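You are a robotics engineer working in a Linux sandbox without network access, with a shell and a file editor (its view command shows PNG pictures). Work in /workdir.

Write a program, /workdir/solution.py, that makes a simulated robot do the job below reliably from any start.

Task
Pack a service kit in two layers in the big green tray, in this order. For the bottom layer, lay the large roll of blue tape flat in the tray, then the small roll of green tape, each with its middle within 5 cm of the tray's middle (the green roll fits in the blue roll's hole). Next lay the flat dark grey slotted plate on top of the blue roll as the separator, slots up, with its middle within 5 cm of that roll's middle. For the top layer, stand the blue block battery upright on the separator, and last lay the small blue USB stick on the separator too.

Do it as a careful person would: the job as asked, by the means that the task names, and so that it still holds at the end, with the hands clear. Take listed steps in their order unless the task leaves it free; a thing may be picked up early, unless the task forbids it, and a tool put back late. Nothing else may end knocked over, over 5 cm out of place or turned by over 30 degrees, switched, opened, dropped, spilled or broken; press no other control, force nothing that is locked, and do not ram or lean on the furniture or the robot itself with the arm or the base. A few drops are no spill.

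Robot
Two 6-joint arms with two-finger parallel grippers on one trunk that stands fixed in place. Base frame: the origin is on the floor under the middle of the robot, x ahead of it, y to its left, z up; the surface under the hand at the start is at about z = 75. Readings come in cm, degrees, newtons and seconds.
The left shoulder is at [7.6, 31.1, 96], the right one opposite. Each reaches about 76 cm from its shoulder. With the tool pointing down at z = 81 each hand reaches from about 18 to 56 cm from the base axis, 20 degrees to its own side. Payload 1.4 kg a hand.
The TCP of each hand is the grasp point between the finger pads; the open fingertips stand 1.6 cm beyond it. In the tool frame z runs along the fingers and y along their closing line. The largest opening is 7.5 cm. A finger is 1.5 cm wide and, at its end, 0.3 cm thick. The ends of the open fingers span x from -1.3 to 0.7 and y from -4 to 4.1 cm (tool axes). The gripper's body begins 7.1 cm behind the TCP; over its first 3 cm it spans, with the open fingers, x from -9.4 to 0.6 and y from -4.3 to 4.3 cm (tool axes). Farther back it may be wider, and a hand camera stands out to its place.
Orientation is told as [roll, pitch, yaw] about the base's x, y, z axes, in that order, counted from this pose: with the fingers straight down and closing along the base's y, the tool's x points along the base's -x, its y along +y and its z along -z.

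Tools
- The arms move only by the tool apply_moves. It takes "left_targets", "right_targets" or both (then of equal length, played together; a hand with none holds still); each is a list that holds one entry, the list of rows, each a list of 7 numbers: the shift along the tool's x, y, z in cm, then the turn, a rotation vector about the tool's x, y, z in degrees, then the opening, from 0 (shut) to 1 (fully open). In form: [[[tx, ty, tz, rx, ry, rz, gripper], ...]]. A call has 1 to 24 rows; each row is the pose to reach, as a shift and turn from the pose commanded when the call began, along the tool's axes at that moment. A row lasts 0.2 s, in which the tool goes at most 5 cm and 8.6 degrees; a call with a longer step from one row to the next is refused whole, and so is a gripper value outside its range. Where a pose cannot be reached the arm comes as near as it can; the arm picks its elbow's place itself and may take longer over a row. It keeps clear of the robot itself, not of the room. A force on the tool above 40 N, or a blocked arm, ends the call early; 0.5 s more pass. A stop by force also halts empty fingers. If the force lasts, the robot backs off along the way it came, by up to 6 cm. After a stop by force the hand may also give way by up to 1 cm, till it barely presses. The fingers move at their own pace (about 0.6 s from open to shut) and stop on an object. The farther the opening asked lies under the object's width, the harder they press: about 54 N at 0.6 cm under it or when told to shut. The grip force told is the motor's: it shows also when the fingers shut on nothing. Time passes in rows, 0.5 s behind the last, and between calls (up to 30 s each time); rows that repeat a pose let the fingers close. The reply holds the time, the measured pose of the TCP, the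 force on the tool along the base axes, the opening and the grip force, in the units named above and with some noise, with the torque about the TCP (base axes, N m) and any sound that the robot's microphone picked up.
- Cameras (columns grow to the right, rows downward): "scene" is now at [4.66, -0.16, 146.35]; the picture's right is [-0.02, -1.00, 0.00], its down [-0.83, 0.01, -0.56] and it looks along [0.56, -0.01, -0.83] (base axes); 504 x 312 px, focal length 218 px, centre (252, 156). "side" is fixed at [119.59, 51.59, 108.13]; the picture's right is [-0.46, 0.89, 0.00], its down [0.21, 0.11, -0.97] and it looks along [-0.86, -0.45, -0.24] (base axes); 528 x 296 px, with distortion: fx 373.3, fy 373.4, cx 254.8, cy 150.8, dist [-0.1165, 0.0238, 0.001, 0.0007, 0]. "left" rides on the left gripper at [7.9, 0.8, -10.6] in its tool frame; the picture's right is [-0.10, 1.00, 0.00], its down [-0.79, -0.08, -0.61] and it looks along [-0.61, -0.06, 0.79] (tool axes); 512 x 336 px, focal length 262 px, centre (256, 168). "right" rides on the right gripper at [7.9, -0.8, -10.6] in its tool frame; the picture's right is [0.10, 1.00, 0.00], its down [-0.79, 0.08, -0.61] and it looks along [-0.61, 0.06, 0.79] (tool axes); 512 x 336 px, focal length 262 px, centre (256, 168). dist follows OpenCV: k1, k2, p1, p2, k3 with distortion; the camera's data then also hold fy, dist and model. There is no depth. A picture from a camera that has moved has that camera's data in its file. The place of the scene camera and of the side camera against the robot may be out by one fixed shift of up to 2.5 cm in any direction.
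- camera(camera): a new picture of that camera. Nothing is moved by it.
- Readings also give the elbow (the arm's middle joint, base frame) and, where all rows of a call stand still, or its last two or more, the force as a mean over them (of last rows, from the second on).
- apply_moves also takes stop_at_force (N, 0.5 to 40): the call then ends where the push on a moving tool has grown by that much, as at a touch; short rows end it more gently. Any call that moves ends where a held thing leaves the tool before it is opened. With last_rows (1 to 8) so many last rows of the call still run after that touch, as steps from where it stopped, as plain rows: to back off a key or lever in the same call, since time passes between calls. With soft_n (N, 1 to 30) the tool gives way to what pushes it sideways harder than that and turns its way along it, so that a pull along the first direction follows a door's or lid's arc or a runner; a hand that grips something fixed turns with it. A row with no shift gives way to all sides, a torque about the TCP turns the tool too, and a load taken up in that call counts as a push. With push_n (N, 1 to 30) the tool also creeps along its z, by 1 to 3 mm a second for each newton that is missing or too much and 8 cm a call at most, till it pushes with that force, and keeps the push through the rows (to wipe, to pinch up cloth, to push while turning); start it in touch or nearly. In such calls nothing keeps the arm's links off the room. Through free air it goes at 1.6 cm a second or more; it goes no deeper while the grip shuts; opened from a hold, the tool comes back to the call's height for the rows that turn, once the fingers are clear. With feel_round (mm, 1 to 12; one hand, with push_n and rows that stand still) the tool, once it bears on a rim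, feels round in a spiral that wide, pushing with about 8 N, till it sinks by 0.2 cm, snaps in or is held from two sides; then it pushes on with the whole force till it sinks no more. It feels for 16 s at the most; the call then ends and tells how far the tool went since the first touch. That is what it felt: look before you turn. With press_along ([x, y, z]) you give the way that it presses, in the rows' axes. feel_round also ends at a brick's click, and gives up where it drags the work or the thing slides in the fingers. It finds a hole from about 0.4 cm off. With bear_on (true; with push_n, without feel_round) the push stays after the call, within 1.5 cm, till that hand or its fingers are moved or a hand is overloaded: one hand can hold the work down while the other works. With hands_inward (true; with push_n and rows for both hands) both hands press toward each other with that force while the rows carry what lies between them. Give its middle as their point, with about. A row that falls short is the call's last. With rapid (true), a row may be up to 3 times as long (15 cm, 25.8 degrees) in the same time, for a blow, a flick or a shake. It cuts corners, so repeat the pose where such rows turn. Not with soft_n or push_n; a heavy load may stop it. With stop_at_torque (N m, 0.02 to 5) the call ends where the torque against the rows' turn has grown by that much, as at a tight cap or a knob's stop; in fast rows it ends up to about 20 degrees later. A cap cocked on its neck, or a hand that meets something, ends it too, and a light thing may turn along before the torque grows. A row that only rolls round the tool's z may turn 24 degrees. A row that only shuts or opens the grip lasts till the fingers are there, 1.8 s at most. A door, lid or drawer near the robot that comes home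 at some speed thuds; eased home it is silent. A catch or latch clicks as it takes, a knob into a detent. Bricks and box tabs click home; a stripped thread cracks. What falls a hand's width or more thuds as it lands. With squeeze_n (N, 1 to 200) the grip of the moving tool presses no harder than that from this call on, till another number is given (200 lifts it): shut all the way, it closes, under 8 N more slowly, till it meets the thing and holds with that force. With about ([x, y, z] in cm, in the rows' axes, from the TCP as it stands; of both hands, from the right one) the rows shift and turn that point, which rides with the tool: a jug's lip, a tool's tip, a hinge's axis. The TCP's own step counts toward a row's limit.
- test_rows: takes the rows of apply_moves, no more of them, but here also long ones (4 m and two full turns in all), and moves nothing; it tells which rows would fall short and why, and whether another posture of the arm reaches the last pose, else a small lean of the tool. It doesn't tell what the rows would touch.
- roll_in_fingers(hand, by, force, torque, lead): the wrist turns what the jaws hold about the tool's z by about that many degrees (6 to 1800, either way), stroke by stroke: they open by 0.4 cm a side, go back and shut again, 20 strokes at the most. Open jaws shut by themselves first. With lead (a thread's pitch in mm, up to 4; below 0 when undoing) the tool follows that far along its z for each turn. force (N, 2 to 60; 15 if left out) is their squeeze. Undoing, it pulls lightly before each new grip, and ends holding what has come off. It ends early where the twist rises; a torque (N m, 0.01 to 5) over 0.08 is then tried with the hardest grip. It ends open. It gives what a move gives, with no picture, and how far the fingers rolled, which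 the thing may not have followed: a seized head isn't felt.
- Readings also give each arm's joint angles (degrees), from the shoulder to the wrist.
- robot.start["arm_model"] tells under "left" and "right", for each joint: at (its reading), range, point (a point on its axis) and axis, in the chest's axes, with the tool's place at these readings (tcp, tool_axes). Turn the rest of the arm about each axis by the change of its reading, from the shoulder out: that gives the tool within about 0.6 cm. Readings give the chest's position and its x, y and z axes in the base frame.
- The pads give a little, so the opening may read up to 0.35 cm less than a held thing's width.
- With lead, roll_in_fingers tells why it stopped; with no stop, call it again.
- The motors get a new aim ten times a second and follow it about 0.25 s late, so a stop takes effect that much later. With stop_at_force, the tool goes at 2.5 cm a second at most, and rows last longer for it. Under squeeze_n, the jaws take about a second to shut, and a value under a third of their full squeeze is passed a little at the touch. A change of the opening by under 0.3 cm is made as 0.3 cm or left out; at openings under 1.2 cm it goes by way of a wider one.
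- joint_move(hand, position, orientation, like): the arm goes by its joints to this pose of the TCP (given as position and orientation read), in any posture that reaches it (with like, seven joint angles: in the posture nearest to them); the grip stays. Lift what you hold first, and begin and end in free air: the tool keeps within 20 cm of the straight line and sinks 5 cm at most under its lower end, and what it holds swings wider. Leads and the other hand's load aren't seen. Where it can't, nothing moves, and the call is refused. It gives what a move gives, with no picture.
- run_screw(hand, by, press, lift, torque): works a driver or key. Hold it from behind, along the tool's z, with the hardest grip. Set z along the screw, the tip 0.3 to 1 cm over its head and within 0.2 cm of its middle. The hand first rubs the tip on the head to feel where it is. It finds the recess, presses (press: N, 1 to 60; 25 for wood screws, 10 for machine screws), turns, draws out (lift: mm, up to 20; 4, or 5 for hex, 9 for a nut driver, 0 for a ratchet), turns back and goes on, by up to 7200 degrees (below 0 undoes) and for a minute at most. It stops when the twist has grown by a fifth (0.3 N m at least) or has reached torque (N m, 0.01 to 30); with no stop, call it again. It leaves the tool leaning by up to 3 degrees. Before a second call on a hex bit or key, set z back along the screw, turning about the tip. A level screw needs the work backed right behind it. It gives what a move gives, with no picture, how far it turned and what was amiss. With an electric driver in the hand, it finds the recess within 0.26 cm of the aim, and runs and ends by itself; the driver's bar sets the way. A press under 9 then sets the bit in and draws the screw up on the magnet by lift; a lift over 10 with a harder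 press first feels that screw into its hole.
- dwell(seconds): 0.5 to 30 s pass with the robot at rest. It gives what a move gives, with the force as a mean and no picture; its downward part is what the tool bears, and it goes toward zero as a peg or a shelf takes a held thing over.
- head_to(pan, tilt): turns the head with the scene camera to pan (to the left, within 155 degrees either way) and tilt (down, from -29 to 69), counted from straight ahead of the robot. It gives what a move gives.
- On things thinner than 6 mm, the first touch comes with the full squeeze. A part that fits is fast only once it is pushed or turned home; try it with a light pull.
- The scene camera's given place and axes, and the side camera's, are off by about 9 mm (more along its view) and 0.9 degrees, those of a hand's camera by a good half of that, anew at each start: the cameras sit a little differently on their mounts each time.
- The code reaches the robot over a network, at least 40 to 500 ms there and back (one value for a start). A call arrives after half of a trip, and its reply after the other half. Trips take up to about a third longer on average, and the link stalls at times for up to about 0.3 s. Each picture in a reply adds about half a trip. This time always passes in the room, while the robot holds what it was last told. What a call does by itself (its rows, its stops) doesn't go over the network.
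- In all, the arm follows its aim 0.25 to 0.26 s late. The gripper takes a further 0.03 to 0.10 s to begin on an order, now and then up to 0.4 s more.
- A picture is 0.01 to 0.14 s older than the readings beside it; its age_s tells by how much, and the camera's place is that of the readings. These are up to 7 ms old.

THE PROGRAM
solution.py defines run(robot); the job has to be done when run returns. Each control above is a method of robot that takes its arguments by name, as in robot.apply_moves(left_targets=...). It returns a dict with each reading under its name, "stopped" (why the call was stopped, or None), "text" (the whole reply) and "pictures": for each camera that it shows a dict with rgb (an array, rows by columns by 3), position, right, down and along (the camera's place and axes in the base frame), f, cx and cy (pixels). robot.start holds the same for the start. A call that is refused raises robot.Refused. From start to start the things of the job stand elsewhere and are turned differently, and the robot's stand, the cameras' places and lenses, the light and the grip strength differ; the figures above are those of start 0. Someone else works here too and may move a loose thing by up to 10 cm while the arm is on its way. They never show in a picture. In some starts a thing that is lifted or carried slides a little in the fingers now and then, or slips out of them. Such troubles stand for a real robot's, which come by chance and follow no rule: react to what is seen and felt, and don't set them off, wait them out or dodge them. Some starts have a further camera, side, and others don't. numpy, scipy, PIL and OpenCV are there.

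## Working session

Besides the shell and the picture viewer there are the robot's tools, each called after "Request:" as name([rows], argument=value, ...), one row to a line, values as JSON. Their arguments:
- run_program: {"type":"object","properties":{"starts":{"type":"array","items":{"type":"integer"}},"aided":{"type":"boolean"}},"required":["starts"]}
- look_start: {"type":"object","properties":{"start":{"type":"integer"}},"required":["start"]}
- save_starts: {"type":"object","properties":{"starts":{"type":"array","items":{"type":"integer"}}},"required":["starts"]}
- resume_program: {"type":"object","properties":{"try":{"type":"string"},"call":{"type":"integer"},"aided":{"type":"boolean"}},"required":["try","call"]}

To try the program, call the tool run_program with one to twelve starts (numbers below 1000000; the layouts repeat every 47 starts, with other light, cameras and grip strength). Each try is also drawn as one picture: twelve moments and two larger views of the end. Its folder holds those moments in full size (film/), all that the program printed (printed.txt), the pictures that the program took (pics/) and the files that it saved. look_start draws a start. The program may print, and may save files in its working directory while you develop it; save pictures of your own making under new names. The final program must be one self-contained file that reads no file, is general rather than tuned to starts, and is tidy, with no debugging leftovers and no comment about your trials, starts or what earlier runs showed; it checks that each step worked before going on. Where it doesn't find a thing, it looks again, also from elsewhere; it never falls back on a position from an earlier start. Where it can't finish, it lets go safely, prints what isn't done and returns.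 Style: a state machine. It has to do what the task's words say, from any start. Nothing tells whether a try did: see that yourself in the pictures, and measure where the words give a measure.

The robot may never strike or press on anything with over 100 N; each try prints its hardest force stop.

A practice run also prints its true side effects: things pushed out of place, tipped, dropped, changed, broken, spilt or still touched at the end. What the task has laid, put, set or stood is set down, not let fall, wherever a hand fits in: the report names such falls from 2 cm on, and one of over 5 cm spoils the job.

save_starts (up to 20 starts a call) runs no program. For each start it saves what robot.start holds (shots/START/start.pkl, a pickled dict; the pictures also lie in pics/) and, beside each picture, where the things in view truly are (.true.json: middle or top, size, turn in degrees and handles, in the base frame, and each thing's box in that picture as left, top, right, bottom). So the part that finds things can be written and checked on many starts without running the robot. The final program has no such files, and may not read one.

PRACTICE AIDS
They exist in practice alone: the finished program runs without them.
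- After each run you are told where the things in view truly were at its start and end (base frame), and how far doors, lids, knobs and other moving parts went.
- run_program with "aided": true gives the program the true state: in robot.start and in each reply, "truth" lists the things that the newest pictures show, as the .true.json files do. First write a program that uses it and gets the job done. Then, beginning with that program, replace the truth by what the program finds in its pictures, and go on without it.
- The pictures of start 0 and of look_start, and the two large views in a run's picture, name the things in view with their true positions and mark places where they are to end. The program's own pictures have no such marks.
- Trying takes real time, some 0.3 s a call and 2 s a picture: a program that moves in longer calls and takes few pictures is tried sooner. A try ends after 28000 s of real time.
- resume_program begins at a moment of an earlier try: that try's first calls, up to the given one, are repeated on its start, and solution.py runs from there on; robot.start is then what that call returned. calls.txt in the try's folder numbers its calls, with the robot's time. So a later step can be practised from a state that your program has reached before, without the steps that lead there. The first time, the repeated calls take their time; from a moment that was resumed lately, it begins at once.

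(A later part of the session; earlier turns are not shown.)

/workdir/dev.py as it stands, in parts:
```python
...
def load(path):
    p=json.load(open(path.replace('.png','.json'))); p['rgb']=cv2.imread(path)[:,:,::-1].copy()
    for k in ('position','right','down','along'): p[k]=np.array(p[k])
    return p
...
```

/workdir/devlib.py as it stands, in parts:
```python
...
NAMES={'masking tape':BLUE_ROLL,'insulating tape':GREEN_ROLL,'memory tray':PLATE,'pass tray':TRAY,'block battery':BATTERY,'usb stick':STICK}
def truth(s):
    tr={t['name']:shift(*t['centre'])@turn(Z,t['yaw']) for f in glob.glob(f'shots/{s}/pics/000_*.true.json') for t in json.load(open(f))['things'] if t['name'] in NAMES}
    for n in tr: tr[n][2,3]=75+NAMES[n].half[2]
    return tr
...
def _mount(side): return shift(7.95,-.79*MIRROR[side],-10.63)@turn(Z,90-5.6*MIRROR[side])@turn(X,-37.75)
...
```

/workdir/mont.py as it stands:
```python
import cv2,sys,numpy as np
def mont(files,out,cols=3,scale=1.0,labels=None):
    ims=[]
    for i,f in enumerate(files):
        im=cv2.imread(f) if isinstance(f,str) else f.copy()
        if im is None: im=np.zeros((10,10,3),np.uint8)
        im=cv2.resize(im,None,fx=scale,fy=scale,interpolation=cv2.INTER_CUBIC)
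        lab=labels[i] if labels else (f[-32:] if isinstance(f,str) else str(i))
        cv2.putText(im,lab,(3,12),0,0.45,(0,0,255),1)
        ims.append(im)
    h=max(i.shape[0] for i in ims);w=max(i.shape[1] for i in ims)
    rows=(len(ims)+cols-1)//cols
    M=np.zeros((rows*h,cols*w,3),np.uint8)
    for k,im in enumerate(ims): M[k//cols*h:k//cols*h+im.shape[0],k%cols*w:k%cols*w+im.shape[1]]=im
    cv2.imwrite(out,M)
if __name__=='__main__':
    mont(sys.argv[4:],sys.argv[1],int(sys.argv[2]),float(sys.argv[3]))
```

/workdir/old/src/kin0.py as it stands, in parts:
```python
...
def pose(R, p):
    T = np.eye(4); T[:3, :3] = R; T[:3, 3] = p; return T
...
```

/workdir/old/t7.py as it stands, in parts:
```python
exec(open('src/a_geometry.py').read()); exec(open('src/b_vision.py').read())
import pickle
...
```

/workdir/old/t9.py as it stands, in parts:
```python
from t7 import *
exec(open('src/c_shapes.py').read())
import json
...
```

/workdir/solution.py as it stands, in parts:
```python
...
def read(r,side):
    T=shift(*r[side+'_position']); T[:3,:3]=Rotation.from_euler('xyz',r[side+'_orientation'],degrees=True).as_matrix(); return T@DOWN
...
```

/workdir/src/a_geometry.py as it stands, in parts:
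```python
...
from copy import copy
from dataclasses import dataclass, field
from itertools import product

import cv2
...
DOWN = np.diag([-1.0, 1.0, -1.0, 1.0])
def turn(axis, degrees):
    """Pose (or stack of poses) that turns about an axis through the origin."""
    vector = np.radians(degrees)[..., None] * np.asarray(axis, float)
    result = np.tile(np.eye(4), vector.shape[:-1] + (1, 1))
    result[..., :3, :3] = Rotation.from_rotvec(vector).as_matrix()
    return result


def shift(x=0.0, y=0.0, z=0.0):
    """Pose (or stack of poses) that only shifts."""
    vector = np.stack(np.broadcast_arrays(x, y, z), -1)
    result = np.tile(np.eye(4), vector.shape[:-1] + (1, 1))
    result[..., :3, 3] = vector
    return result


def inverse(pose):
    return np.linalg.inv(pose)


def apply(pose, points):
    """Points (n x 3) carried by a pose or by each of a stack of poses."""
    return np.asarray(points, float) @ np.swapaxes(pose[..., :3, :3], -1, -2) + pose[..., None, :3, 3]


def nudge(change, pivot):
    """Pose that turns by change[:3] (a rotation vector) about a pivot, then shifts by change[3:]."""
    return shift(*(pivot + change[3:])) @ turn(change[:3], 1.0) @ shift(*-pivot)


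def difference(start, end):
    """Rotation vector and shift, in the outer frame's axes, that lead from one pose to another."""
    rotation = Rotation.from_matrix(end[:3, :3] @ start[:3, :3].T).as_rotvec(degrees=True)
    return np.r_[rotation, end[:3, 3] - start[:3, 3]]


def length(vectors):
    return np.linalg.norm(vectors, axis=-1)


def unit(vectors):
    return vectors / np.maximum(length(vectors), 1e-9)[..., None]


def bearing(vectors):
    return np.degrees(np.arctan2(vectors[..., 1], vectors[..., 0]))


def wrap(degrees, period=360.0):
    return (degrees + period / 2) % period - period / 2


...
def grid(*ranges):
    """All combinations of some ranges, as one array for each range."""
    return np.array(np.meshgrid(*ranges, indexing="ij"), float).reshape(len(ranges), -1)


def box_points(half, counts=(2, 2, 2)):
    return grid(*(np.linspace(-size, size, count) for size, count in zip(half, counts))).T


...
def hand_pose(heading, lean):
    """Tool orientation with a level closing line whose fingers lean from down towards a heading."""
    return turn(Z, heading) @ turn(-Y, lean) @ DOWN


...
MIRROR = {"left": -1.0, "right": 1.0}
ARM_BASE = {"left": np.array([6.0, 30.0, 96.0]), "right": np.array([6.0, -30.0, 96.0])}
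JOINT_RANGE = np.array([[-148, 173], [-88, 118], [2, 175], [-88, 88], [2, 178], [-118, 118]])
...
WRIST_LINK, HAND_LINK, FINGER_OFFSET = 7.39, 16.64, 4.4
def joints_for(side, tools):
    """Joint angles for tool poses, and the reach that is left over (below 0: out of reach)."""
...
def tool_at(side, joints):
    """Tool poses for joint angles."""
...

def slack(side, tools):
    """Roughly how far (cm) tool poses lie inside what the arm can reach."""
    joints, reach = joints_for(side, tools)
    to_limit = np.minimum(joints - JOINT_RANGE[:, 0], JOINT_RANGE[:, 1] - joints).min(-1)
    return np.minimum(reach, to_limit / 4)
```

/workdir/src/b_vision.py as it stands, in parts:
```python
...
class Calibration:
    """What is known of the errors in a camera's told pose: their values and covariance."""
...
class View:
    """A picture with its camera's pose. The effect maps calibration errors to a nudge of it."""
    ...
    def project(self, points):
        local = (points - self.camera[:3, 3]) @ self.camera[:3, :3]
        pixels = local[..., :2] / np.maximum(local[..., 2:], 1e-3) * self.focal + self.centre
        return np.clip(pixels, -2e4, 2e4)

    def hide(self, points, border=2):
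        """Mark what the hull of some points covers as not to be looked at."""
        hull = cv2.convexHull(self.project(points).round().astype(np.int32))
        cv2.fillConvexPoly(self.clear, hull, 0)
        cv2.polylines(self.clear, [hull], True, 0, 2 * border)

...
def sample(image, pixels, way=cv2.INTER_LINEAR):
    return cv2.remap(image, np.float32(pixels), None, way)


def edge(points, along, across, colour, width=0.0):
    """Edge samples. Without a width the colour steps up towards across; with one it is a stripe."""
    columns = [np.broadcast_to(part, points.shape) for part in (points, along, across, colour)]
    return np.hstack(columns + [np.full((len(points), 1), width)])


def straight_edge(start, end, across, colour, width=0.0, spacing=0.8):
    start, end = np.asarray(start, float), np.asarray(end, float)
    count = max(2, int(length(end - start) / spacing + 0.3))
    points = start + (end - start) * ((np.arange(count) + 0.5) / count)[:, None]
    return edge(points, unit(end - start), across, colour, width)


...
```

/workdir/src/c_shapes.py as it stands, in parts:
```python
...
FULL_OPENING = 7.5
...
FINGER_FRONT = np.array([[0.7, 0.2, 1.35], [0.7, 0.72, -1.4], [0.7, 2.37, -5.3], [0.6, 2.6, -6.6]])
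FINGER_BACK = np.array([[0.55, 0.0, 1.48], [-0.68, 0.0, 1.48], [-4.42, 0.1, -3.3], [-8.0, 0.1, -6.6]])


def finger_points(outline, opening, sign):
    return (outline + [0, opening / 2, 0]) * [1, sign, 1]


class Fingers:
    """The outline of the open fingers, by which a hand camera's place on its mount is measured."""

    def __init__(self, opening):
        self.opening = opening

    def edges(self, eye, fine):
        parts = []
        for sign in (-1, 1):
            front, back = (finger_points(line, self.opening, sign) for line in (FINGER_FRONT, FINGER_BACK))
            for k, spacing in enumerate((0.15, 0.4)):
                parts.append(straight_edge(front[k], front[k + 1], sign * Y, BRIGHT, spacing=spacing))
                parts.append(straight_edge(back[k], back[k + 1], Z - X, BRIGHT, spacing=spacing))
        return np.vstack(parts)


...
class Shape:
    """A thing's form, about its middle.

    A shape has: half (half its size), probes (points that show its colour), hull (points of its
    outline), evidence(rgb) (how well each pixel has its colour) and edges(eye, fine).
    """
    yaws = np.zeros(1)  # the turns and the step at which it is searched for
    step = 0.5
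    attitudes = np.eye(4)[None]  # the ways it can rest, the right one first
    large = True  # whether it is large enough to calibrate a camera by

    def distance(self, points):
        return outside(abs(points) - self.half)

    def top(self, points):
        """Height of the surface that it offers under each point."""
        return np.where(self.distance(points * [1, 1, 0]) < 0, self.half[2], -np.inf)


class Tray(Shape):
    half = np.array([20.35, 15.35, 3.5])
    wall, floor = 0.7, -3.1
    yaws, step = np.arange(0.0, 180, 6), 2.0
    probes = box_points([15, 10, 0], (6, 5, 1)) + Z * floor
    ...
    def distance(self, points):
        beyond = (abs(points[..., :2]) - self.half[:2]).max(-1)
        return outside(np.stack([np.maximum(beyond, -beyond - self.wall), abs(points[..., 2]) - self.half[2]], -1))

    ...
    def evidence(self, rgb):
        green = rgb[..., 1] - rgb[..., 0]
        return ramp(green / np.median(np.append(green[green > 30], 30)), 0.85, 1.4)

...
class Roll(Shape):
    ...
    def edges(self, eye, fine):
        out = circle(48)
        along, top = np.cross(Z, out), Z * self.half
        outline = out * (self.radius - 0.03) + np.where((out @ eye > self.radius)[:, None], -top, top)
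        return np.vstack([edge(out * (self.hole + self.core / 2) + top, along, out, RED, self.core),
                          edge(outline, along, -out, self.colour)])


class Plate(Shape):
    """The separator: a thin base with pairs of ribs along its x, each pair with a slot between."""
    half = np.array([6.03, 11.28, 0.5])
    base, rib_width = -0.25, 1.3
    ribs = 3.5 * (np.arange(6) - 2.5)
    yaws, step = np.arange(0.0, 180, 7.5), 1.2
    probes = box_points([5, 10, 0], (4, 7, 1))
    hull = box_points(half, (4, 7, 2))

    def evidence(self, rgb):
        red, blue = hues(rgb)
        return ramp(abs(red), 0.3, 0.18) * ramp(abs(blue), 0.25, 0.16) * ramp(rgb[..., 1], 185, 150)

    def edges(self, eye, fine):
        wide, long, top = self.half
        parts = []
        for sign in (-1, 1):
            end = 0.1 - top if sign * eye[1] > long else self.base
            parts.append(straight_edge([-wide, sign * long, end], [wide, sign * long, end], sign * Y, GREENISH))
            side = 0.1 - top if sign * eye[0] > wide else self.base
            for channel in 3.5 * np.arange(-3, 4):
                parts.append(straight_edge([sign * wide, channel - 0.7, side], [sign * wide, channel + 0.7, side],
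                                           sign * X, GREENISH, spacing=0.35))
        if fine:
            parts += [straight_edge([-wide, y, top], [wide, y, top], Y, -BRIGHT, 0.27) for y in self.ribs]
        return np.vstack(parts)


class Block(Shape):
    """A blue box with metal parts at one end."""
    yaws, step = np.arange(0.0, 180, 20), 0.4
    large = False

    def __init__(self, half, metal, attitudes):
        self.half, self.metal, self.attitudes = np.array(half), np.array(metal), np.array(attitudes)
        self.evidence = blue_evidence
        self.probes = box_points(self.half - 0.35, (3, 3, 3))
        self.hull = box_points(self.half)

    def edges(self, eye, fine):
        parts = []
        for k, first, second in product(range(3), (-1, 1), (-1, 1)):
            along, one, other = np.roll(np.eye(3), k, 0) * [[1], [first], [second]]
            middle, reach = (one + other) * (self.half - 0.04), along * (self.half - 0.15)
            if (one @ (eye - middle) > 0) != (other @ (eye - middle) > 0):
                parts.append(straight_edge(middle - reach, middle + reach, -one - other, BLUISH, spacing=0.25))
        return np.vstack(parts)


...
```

```bash
cd /workdir && cat > t2.py <<'EOF'
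exec(open('devlib.py').read())
def hand_points(side,opening):
    lines=[np.linspace(a,b,4) for line in (FINGER_FRONT,FINGER_BACK) for a,b in zip(line,line[1:])]
    f=[finger_points(np.vstack(lines),opening,s) for s in(-1,1)]
    cam=apply(_mount(side),box_points([1.2,1.2,1.2])-1.0*Z)
    return np.vstack(f+[box_points([5,4.8,1.5],(4,5,2))+[-4.4,0,-8.6],cam,np.linspace([1,0,-12],[7,0,-11],4)])
def pinch(point,heading,lean,depth):
    l=np.radians(lean); H=depth+1.77*np.cos(l)+np.minimum(0,1.38*np.sin(l))
    return shift(*point)@turn(Z,heading)@shift(-H*(np.tan(np.radians(38)-l)-np.tan(l))/2,0,-H)@hand_pose(0*lean,lean)@shift(-.7,0,-3.25)
BR=Block([4.75,1.8,1.7],[],[])
def clearance(P,obs):
    return np.min([sh.distance(apply(inverse(T),P.reshape(-1,3))).reshape(P.shape[:2]).min(1) for sh,T in obs],0)
def ok(side,T,op,obs):
    s=np.minimum(slack(side,T),slack(side,shift(z=9.5)@T)+1.2); c=np.full(len(T),-9.); m=s>.5
    if m.any():
        H=hand_points(side,op); P=apply(T[m],H); c[m]=np.minimum(clearance(P,obs),P[:,H[:,2]<-3,2].min(1)-75)
    return c
L=np.arange(0,53,2.5)
for s in range(36):
    tr=truth(s); br=[shift(*t['centre'])@turn(Z,t['yaw']) for t in json.load(open(f'shots/{s}/pics/000_right.true.json'))['things'] if t['name']=='bench brush']
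    c=tr['pass tray'][:3,3]*[1,1,0]; d=(ARM_BASE['right']-c)*[1,1,0]; c=c+unit(d)*np.clip(length(d)-50,0,2.5); out=[]
    now=dict(tr)
    for n in ['masking tape','insulating tape','memory tray','block battery','usb stick']:
        sh=NAMES[n]; side='left' if 'tape' in n else 'right'
        if side=='left':
            h,sg,l=grid(np.arange(0,360,15),[-1,1],L[::2]); G=turn(Z,h)@pinch((0*h,sg*sh.midwall,sh.half[2]),0*h,l,sh.half[2]*1.5); op=sh.wall+2.2; cost=abs(l-15)/20
            Q=shift(*c+Z*(75.4+sh.half[2]))@turn(Z,np.arange(0.,360,15))
        elif n=='memory tray':
            h,l=grid([0,180],L); G=pinch((0,0,.5),h,l,.7); op=6.4; cost=l/10
            Q=shift(*c+Z*78.4)@turn(Z,np.arange(0.,360,10)); Q=Q[clearance(apply(Q,sh.hull),[(TRAY,tr['pass tray'])])>1.5]
        elif n=='block battery':
            h,l=grid([0,90,180,270],L); G=pinch((0,0,2.25),h,l,2.2); op=5; cost=abs(l-15)/20
            x,y,w=grid([-1.5,0,1.5],[-1.75,1.75],np.arange(0,360,15)); Q=now['memory tray']@shift(x,y,2.75)@turn(Z,w)
        else:
            h,m,l=grid([0,180],[0,-15,15,-30,30,-45,45,90],L); G=pinch((0,0,.45),h+m,l,.85); op=5; cost=abs(l-10)/20+np.where(m==90,1.5,abs(m)/20)
            x,y,w=grid([-2,0,2],[-5.25,5.25],[0,90,180,270]); Q=now['memory tray']@shift(x,y,.95)@turn(Z,w)
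        obs=[(NAMES[k],now[k]) for k in now if k!=n]
        c1=ok(side,tr[n]@G,op,obs)
        G2=G if n!='usb stick' else turn(Z,np.where(m==90,0,-m))@G
        i,j=grid(np.nonzero(c1>.3)[0],np.arange(len(Q))).astype(int)
        r=length((tr[n][:3,3]-ARM_BASE[side])[:2])
        if not len(i): out.append(f'{n[:3]} r{r:.0f} NOPICK mis{wrap(bearing(tr[n][:3,0])-bearing(tr[n][:3,3]-ARM_BASE[side]),180):.0f}'); now[n]=Q[0]; continue
        c2=ok(side,Q[j]@G2[i],op-1,[(TRAY,tr['pass tray'])]+([(BATTERY,now['block battery'])] if n=='usb stick' else []))
        tot=cost[i]+np.maximum(2-c1[i],0)+np.maximum(2-c2,0)+abs(joints_for(side,Q[j]@G2[i])[0][:,5])/100+abs(joints_for(side,tr[n]@G[i])[0][:,5])/200+100*(c2<.3); k=tot.argmin(); now[n]=Q[j[k]]
        cb=clearance(apply((tr[n]@G[i[k]])[None],hand_points(side,op)),[(BR,br[0])])[0] if br else 9
        out.append(f'{n[:3]} r{r:.0f} '+('NOPLACE' if tot[k]>99 else f'l{l[i[k]]:.0f} c{min(c1[i[k]],9):.1f},{c2[k]:.1f}')+(f' m{m[i[k]]:.0f}' if n=='usb stick' else '')+(f' BR{cb:.1f}' if cb<1 else ''))
    print(s,f'{length(d):.0f}',' | '.join(out))
EOF
time python3 t2.py
```

```text
0 59 mas r49 l15 c5.9,3.7 | ins r37 l15 c4.0,3.4 | mem r33 l25 c5.3,4.0 | blo r47 l22 c7.4,8.0 | usb r60 l32 c4.7,2.1 m15
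1 51 mas r48 l15 c5.9,5.5 | ins r34 l15 c2.9,4.2 | mem r35 l8 c5.7,8.1 | blo r57 l28 c3.6,7.5 BR0.8 | usb r63 l40 c2.5,1.7 m-30
2 54 mas r66 l40 c4.0,4.3 | ins r38 l15 c5.8,6.2 | mem r37 l0 c3.2,5.4 | blo r51 l15 c7.6,7.7 | usb r68 l48 c1.6,1.4 m15
3 56 mas r60 l25 c5.6,2.2 | ins r38 l15 c5.8,5.4 | mem r35 l18 c5.5,6.9 | blo r48 l15 c7.6,8.5 | usb r69 l52 c0.4,1.7 m90
4 62 mas r56 l15 c5.9,6.3 | ins r43 l15 c5.8,5.8 | mem r38 l30 c5.0,2.0 | blo r61 l38 c3.1,4.5 | usb r71 NOPICK mis81
5 61 mas r53 l15 c4.8,5.0 | ins r32 l15 c2.3,5.8 | mem r35 l28 c5.2,2.6 | blo r49 l25 c7.3,6.3 | usb r69 l50 c1.0,2.4 m30
6 47 mas r50 l15 c5.9,6.3 | ins r29 l15 c3.5,5.8 | mem r33 l0 c5.1,6.5 | blo r52 NOPICK mis84 | usb r63 l40 c3.4,3.0 m-45
7 50 mas r46 l15 c5.9,5.8 | ins r28 l15 c5.8,6.0 | mem r33 l8 c5.7,8.4 | blo r51 l15 c2.3,10.1 | usb r54 l15 c2.8,2.2 m90
8 63 mas r53 l15 c5.9,6.3 | ins r30 l15 c2.1,5.8 | mem r42 l38 c4.2,1.9 | blo r48 l30 c3.3,5.8 | usb r60 l32 c4.7,1.9 m90
9 48 mas r59 l25 c5.6,4.8 | ins r35 l15 c5.8,6.2 | mem r33 l2 c5.3,7.2 | blo r47 l15 c2.9,8.6 | usb r65 l42 c2.8,1.4 m-30 BR0.8
10 52 mas r49 l15 c5.9,6.3 | ins r34 l15 c5.6,6.2 | mem r40 l8 c4.5,7.6 | blo r49 l15 c6.1,9.8 | usb r57 l25 c4.7,2.4 m90
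11 50 mas r49 l15 c5.9,5.8 | ins r34 l15 c3.3,5.1 | mem r26 l8 c5.7,8.6 | blo r49 l15 c1.4,10.4 | usb r58 l22 c2.4,2.3 m0
12 56 mas r46 l15 c5.9,5.5 | ins r30 l15 c5.8,5.7 | mem r30 l15 c5.6,5.4 | blo r45 l15 c2.5,7.8 | usb r52 l10 c5.4,2.5 m0
13 49 mas r48 l15 c5.4,3.8 | ins r27 l15 c5.8,4.9 | mem r27 l0 c5.1,6.5 | blo r40 l15 c2.6,10.0 | usb r56 l20 c3.1,4.1 m15
14 57 mas r57 l20 c5.8,2.9 | ins r31 l15 c5.8,4.9 | mem r34 l18 c5.5,6.8 | blo r38 l15 c3.4,8.9 | usb r58 l25 c5.0,2.2 m0
15 56 mas r56 l15 c5.9,5.4 | ins r31 l15 c5.8,6.2 | mem r34 l15 c5.6,5.5 | blo r63 l40 c5.1,2.7 | usb r57 l22 c5.1,2.5 m0
16 52 mas r58 l20 c5.8,4.5 | ins r26 l15 c5.8,6.2 | mem r35 l8 c5.7,7.5 | blo r47 l15 c4.9,9.7 | usb r63 l35 c1.2,1.8 m30
17 60 mas r53 l15 c5.9,5.1 | ins r36 l15 c4.3,5.9 | mem r32 l25 c5.3,3.4 | blo r47 l22 c7.4,7.3 | usb r63 l42 c2.8,2.0 m15
18 54 mas r51 l15 c5.9,6.3 | ins r29 l15 c5.8,5.4 | mem r25 l0 c5.1,5.3 | blo r39 l15 c5.8,8.5 | usb r58 l25 c5.0,3.0 m0
19 65 mas r52 l15 c5.9,4.8 | ins r37 l15 c5.8,6.0 | mem r35 l35 c4.8,0.8 | blo r52 l35 c3.8,4.1 | usb r67 l52 c0.4,2.0 m90
20 57 mas r50 l15 c5.9,5.1 | ins r35 l15 c3.5,5.7 | mem r42 l18 c5.5,5.0 | blo r58 l28 c2.6,6.5 | usb r56 l20 c5.2,2.3 m90
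21 51 mas r50 l15 c5.9,5.7 | ins r30 l15 c5.8,6.2 | mem r31 l8 c5.7,8.0 | blo r48 l15 c3.0,10.2 | usb r64 l38 c2.8,1.7 m90
22 52 mas r51 l15 c3.4,3.3 | ins r30 l15 c5.8,5.4 | mem r26 l8 c5.7,7.6 | blo r53 l15 c2.3,7.9 | usb r50 l10 c5.4,2.3 m0 BR0.3
23 57 mas r51 l15 c5.9,5.4 | ins r41 l15 c5.8,3.0 | mem r38 l20 c3.8,4.5 | blo r50 l18 c2.9,8.4 | usb r66 NOPICK mis-50
24 46 mas r45 l15 c5.9,3.6 | ins r26 l15 c5.8,4.5 | mem r25 l0 c5.1,6.9 | blo r52 l15 c4.0,9.9 | usb r59 l25 c3.8,2.6 m90
25 54 mas r55 l15 c2.3,3.2 | ins r27 l15 c3.5,3.3 | mem r29 l12 c5.7,6.9 | blo r53 l15 c4.0,9.9 | usb r46 l12 c5.4,3.7 m0
26 52 mas r56 l15 c3.0,5.7 | ins r33 l15 c5.8,6.2 | mem r28 l0 c5.1,7.0 | blo r51 l15 c7.6,9.9 | usb r58 l28 c2.0,3.5 m15
27 55 mas r44 l15 c5.9,6.2 | ins r28 l15 c5.8,6.2 | mem r33 l15 c5.6,5.6 | blo r31 l15 c5.8,7.8 | usb r48 l10 c0.4,2.6 m0
28 48 mas r52 l15 c5.9,5.9 | ins r31 l15 c5.8,6.2 | mem r38 l0 c5.1,8.0 | blo r48 l15 c0.6,10.1 | usb r56 l28 c1.9,3.2 m0
29 52 mas r50 l15 c5.9,3.9 | ins r30 l15 c5.8,5.1 | mem r35 l0 c4.6,5.9 | blo r46 l15 c7.6,11.0 | usb r64 l45 c2.2,1.3 m15
30 55 mas r51 l15 c5.9,6.3 | ins r28 l15 c5.8,6.2 | mem r35 l12 c5.7,5.9 | blo r50 l15 c0.6,8.5 | usb r60 l38 c4.0,2.6 m0
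31 43 mas r44 l15 c2.4,4.0 | ins r31 l15 c5.8,6.2 | mem r28 l0 c5.1,6.6 | blo r44 l15 c7.6,10.0 | usb r39 l10 c3.4,2.1 m0
32 54 mas r50 l15 c5.9,5.6 | ins r32 l15 c5.8,6.2 | mem r33 l0 c5.1,5.4 | blo r41 l15 c7.6,8.5 | usb r68 l48 c1.6,1.1 m-15
33 50 mas r49 l15 c5.9,6.3 | ins r35 l15 c5.2,5.7 | mem r31 l8 c5.7,8.2 | blo r50 l38 c0.3,6.2 | usb r61 l38 c2.1,1.5 m-30
34 57 mas r51 l15 c5.9,3.9 | ins r30 l15 c5.8,6.0 | mem r33 l18 c5.5,5.6 | blo r48 l15 c7.6,8.9 | usb r60 l32 c4.7,2.0 m0
35 58 mas r50 l15 c5.9,5.2 | ins r38 l15 c5.8,5.9 | mem r33 l22 c5.4,3.9 | blo r48 l20 c4.6,7.7 | usb r59 l25 c5.0,3.0 m90
real	0m6.780s
user	0m12.731s
sys	0m0.491s
```

```bash
cd /workdir && python3 - <<'EOF'
s=open('src/a_geometry.py').read()
s=s[:s.index('\n\ndef slack(')]
s=s.replace("from dataclasses import dataclass, field\n","from dataclasses import dataclass\nfrom enum import Enum, auto\n")
s+='''

def jacobian(side, tool):
    """Turn and shift of the tool for one degree of each joint."""
    joints = joints_for(side, tool)[0]
    start = tool_at(side, joints)
    return 10 * np.array([difference(start, moved) for moved in tool_at(side, joints + 0.1 * np.eye(6))]).T
'''
open('src/a_geometry.py','w').write(s)

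s=open('src/c_shapes.py').read()
s=s.replace('''class Fingers:''','''def pinch(point, heading, lean, depth):
    """Tool poses whose wedge-shaped fingers are centred on a point and end some depth below it."""
    angle = np.radians(lean)
    to_apex = depth + 1.77 * np.cos(angle) + np.minimum(1.38 * np.sin(angle), 0)
    ahead = to_apex * (np.tan(angle) - np.tan(np.radians(FINGER_WEDGE) - angle)) / 2
    return shift(*point) @ turn(Z, heading) @ shift(ahead, 0, -to_apex) @ hand_pose(0, lean) @ shift(*-FINGER_APEX)


@dataclass
class Grips:
    """Ways to grip a thing; indexing gives one of them."""
    approach: np.ndarray  # the tool in the thing's frame before the fingers close
    hold: np.ndarray  # and once they have squared the thing up
    width: np.ndarray
    opening: np.ndarray
    depth: np.ndarray
    cost: np.ndarray

    def __getitem__(self, index):
        return Grips(*(values[index] if np.ndim(values) else values for values in vars(self).values()))


class Fingers:''')
s=s.replace('''[-8.0, 0.1, -6.6]])
''','''[-8.0, 0.1, -6.6]])
FINGER_APEX, FINGER_WEDGE = np.array([0.7, 0.0, 3.25]), 38.0
LEANS = np.arange(-10.0, 51, 2.5)
''')
s=s.replace('''evidence(rgb) (how well each pixel has its colour) and edges(eye, fine).''','''evidence(rgb) (how well each pixel has its colour), edges(eye, fine) and grips(pose).''')
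s=s.replace('''    large = True  # whether it is large enough to calibrate a camera by
''','''    large = True  # whether it is large enough to calibrate a camera by
    thin = False  # whether the fingertips have to feel their way down beside it
''')
s=s.replace('''self.half[2], -np.inf)


class Tray''','''self.half[2], -np.inf)

    def right_way_round(self, view, pose):
        return pose


class Tray''')
s=s.replace('''                          edge(outline, along, -out, self.colour)])
''','''                          edge(outline, along, -out, self.colour)])

    def grips(self, pose):
        """By the wall, with one finger in the hole."""
        heading, sign, lean = grid(np.arange(0, 360, 15), (-1, 1), LEANS[4::2])
        depth = 2 * self.half[2] - 0.7
        tools = (turn(X, 180 * (pose[2, 2] < 0)) @ turn(Z, heading)
                 @ pinch((0, sign * self.midwall, self.half[2]), 0, lean, depth))
        return Grips(tools, tools, self.wall, self.wall + min(self.hole - 0.1, 2.6), depth, abs(lean - 15) / 20)
''')
s=s.replace('''    hull = box_points(half, (4, 7, 2))
''','''    hull = box_points(half, (4, 7, 2))
    thin = True
''').replace("base, rib_width = -0.25, 1.3","base = -0.25")
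a=s.index('\n\nclass Block')
s=s[:a]+'''
    def grips(self, pose):
        """Across the two middle pairs of ribs."""
        heading, lean = grid((0, 180), LEANS)
        tools = pinch((0, 0, self.half[2]), heading, lean, 0.7)
        return Grips(tools, tools, 4.8, 6.7, 0.7, abs(lean) / 10)


class Block(Shape):
    """A blue body with metal parts at one end."""
    yaws, step = np.arange(0.0, 180, 20), 0.4
    large = False

    def __init__(self, half, body, metal, attitudes):
        self.half, self.body, self.metal, self.attitudes = map(np.array, (half, body, metal, attitudes))
        self.middle = self.body - self.half
        self.thin = self.half[2] < 0.6
        self.evidence = blue_evidence
        self.probes = box_points(self.body - 0.35, (3, 3, 3)) + self.middle
        self.hull = box_points(self.body) + self.middle

    def edges(self, eye, fine):
        parts = []
        for k, first, second in product(range(3), (-1, 1), (-1, 1)):
            along, one, other = np.roll(np.eye(3), k, 0) * [[1], [first], [second]]
            middle, reach = self.middle + (one + other) * (self.body - 0.04), along * (self.body - 0.15)
            if (one @ (eye - middle) > 0) != (other @ (eye - middle) > 0):
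                parts.append(straight_edge(middle - reach, middle + reach, -one - other, BLUISH, spacing=0.25))
        return np.vstack(parts)

    def right_way_round(self, view, pose):
        """The pose or its half turn, whichever has the metal where the picture is paler."""
        up = np.eye(3)[abs(pose[2, :3]).argmax()]
        poses = pose @ shift(*self.middle) @ turn(up, np.array([0, 180])) @ shift(*-self.middle)
        return poses[sample(view.rgb, view.project(apply(poses, self.metal)))[..., 0].sum(1).argmax()]

    def grips(self, pose):
        """Across two upright faces, if need be askew, so that closing turns it square."""
        rest = SQUARE_TURNS[(SQUARE_TURNS[:, 2, :3] @ pose[2, :3]).argmax()]
        half = abs(rest[:3, :3]) @ self.half
        heading, skew, lean, play = grid((0, 90, 180, 270), np.arange(-48, 49, 12), LEANS, (1.3, 2.6))
        across, along = (np.where(heading % 180, half[k], half[1 - k]) for k in (0, 1))
        opening = 2 * (across * np.cos(np.radians(skew)) + along * np.sin(np.radians(abs(skew)))) + play
        depth = 2 * half[2] if self.thin else min(2 * half[2] - 0.4, 2.2)
        approach, hold = (inverse(rest) @ pinch((0, 0, half[2]), way, lean, depth) for way in (heading + skew, heading))
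        limit = 0.7 * np.degrees(np.arctan2(along, across))
        cost = abs(lean - 15) / 20 + 2.5 * (skew / limit) ** 2 + (play < 2) + 0.4 * across
        grips = Grips(approach, hold, 2 * across, np.minimum(opening, FULL_OPENING), depth, cost)
        return grips[abs(skew) < limit - 1]


SQUARE_TURNS = turn(Rotation.create_group("O").as_rotvec(degrees=True), 1.0)
TRAY = Tray()
BLUE_ROLL = Roll(5.6, 3.8, 2.5, BLUISH, blue_evidence)
GREEN_ROLL = Roll(3.1, 1.7, 1.9, YELLOWISH, lime_evidence)
PLATE = Plate()
BATTERY = Block(half=[1.3, 0.88, 2.4], body=[1.3, 0.88, 2.25], metal=[[-0.65, 0, 2.35], [0.65, 0, 2.35]],
                attitudes=[np.eye(4), turn(X, 90), turn(Y, 90)])
STICK = Block(half=[2.9, 0.9, 0.45], body=[2.25, 0.9, 0.45], metal=box_points([0.3, 0.3, 0]) + [2.3, 0, 0.2],
              attitudes=[np.eye(4)])
'''
open('src/c_shapes.py','w').write(s)
EOF
cat > src/e_arm.py <<'EOF'


# ------------------------------------------------------------------------------------ the robot

class Setback(Exception):
    """A step did not work out."""


class Arm:
    """One arm with its gripper and camera.

    Poses that go in and out are true ones. The readings differ from them by offsets of the
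    joints, which the camera's pictures reveal bit by bit.
    """

    def __init__(self, robot, side):
        self.robot, self.side, self.base = robot, side, ARM_BASE[side]
        mirror = MIRROR[side]
        self.rest = shift(26, -42 * mirror, 100) @ hand_pose(-25 * mirror, 0)
        self.calibration = Calibration([0.3, 0.3, 0.5, 2.2, 1.2, 2.2, 0.15, 0.15, 0.15])
        self.zeroed = jacobian(side, shift(42, -30 * mirror, 85) @ DOWN)[3:]
        mount = shift(7.95, -0.79 * mirror, -10.63) @ turn(Z, 90 - 5.6 * mirror) @ turn(X, -37.75)
        self.note(robot.start)
        self.aim, self.opening = self.reading, FULL_OPENING
        view = View(robot.start["pictures"][side], mount, Calibration([0.4, 0.4, 0.4, 0.5, 0.5, 0.5]))
        self.mount = fit(view, Fingers(self.width), np.eye(4), np.zeros(6), True, (28, 20, 14, 10, 7, 5, 3, 2)).camera
        self.body = np.vstack([box_points([5, 4.8, 1.5], (4, 5, 2)) + [-4.4, 0, -8.6],
                               np.linspace([1, 0, -12], [7, 0, -11], 4),
                               apply(self.mount, box_points([1.2, 1.2, 1.2]) - Z)])

    def note(self, reply):
        self.reading = shift(*reply[f"{self.side}_position"])
        self.reading[:3, :3] = Rotation.from_euler("xyz", reply[f"{self.side}_orientation"], degrees=True).as_matrix()
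        self.reading = self.reading @ DOWN
        self.width = reply[f"{self.side}_grip_width"]
        self.elbow = np.array(reply[f"{self.side}_elbow"])

    def offsets(self):
        """The joints' offsets, and the shift with which the readings are right ahead of the arm."""
        joints, rest = np.split(self.calibration.errors, [6])
        return joints, shift(*(rest - self.zeroed @ joints))

    @property
    def tool(self):
        joints, moved = self.offsets()
        return moved @ tool_at(self.side, joints_for(self.side, self.reading)[0] + joints)

    def joints(self, tools):
        """Joint readings for true tool poses, and the reach that is left over."""
        offsets, moved = self.offsets()
        joints, reach = joints_for(self.side, inverse(moved) @ tools)
        return joints - offsets, reach

    def slack(self, tools):
        """Roughly how far tool poses lie inside what the arm can reach."""
        joints, reach = self.joints(tools)
        to_limit = np.minimum(joints - JOINT_RANGE[:, 0], JOINT_RANGE[:, 1] - joints).min(-1)
        return np.minimum(reach, to_limit / 4)

    def outline(self, opening):
        """Points on fingers, gripper and camera in the tool frame, for one opening or a stack."""
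        line = np.vstack([np.linspace(*pair, 4) for side in (FINGER_FRONT, FINGER_BACK) for pair in zip(side, side[1:])])
        fingers = [finger_points(line, opening, sign) for sign in (-1, 1)]
        return np.concatenate(fingers + [np.broadcast_to(self.body, np.shape(opening) + self.body.shape)], -2)

    def view(self):
        tool = self.tool
        effect = np.c_[jacobian(self.side, self.reading), np.eye(6)[:, 3:]]
        effect[3:, :6] -= self.zeroed
        picture = self.robot.camera(camera=self.side)["pictures"][self.side]
        view = View(picture, tool @ self.mount, self.calibration, effect, tool[:3, 3])
        for sign in (-1, 1):
            view.hide(apply(tool, finger_points(np.vstack([FINGER_FRONT, FINGER_BACK]), self.width, sign)))
        view.hide(apply(tool, box_points([5, 6, 0.5]) + [-4.4, 0, -7.1]))
        return view

    def follow(self, aims, **options):
        """Send poses, given as the readings count them, as rows."""
        for first in range(0, len(aims), 24):
            part = aims[first:first + 24]
            steps = [difference(np.eye(4), inverse(self.aim) @ aim) for aim in part]
            rows = [[*step[3:].tolist(), *step[:3].tolist(), float(self.opening / FULL_OPENING)] for step in steps]
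            reply = self.robot.apply_moves(**{f"{self.side}_targets": [rows]}, **options)
            self.note(reply)
            self.aim = self.reading if reply["stopped"] else part[-1]
            if reply["stopped"]:
                raise Setback(f"the {self.side} arm stopped: {reply['stopped']}")

    def trace(self, aims, pace):
        """Go along a path of aims, starting and ending gently, by up to pace cm a row."""
        aims = np.concatenate([self.aim[None], aims])
        steps = np.array([difference(*pair) for pair in zip(aims, aims[1:])])
        rows = np.cumsum(np.r_[0, np.maximum(length(steps[:, 3:]), length(steps[:, :3]) / 2) / pace + 1e-6])
        progress = np.sin(np.linspace(0, np.pi / 2, 2 + int(rows[-1] * np.pi / 2))[1:]) ** 2
        marks = np.interp(progress * rows[-1], rows, np.arange(len(aims))) - 1e-9
        self.follow([nudge(steps[int(k)] * (k % 1), aims[int(k), :3, 3]) @ aims[int(k)] for k in marks] + [aims[-1]])

    def glide(self, tools, pace=2.0):
        """Go straight to a pose, or through a stack of poses."""
        self.trace(tool_at(self.side, self.joints(tools.reshape(-1, 4, 4))[0]), pace)

    def raised(self, tools, points, height):
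        """Tool poses lifted till some points of theirs are at a height, and drawn in to stay in reach."""
        tools = shift(z=np.maximum(height - apply(tools, points)[..., 2].min(-1), 0)) @ tools
        inward = unit((self.base - tools[..., :3, 3]) * [1, 1, 0])
        return shift(*(inward.T * 1.1 * np.maximum(0.3 - self.joints(tools)[1], 0))) @ tools

    def travel(self, goal, height, cargo=np.empty((0, 3))):
        """Rise, swing over by the joints with hand and cargo above a height, and go down to a pose."""
        points = np.vstack([self.outline(self.width), cargo])
        ends = self.raised(np.array([self.tool, goal]), points, height)
        if ends[0, 2, 3] > self.tool[2, 3] + 0.5:
            self.glide(ends[0])
        way = tool_at(self.side, np.linspace(*self.joints(ends)[0], 16) + self.offsets()[0])
        self.glide(self.raised(self.offsets()[1] @ way[1:], points, height), pace=3.8)
        if ends[1, 2, 3] > goal[2, 3]:
            self.glide(goal)

    def settle(self, goal, tolerance=0.12, tries=5):
        """Bring the tool to a pose nearby by aiming beyond it as far as the soft joints fall short."""
        for attempt in range(tries):
            miss = difference(self.tool, goal)
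            if length(miss[3:] * [1, 1, 0.6]) < tolerance and length(miss[:3]) < 1.2:
                break
            aim = nudge(miss * (0.8 if attempt else 1), self.aim[:3, 3]) @ self.aim
            beyond = aim[:3, 3] - self.reading[:3, 3] - miss[3:]
            self.trace((shift(*(np.clip(beyond, -1.8, 1.8) - beyond)) @ aim)[None], pace=1.0)
        return difference(self.tool, goal)[3:]

    def touch_down(self, goal, beyond=0.6):
        """Lower the tool along the vertical through a pose till it stalls; tells how far above it."""
        sunk = []
        while len(sunk) < 25 and self.tool[2, 3] > goal[2, 3] - beyond and (len(sunk) < 3 or sum(sunk[-2:]) > 0.12):
            before = self.tool
            aside = np.clip(0.4 * (goal[:2, 3] - before[:2, 3]), -0.08, 0.08)
            self.follow([shift(*aside, -0.2) @ self.aim])
            sunk.append(before[2, 3] - self.tool[2, 3])
        return self.tool[2, 3] - goal[2, 3]

    def grip(self, opening, **options):
        self.opening = min(opening, FULL_OPENING)
        self.follow([self.aim] * 4, **options)


class Head:
    def __init__(self, robot, arms):
        self.robot, self.arms = robot, arms
        self.calibration = Calibration([0.7, 0.7, 0.7, 1.5, 1.5, 1.5])
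        self.direction = None

    def view(self, pan=0, tilt_down=54):
        if self.direction != (pan, tilt_down):
            self.robot.head_to(pan=pan, tilt=tilt_down)
            self.direction = pan, tilt_down
        picture = self.robot.camera(camera="scene")["pictures"]["scene"]
        camera = np.eye(4)
        camera[:3] = np.transpose([picture[key] for key in ("right", "down", "along", "position")])
        view = View(picture, nudge(self.calibration.errors, camera[:3, 3]) @ camera, self.calibration)
        for arm in self.arms:
            wrist = apply(arm.tool, [[-FINGER_OFFSET, 0, -8], [-FINGER_OFFSET, 0, -HAND_LINK - WRIST_LINK]])
            joints = np.vstack([wrist, arm.elbow, arm.base])
            for link in zip(joints, joints[1:]):
                view.hide(np.vstack([end + box_points([3, 3, 3]) for end in link]))
            for part in np.split(apply(arm.tool, arm.outline(arm.width)), [-12]):
                view.hide(part)
        return view
EOF
python3 - <<'EOF'
s=open('/workdir/src/c_shapes.py').read()
s=s.replace("return (outline + [0, opening / 2, 0]) * [1, sign, 1]","return (outline + np.asarray(opening)[..., None, None] * Y / 2) * [1, sign, 1]")
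open('/workdir/src/c_shapes.py','w').write(s)
EOF
```

```text
(no output)
```

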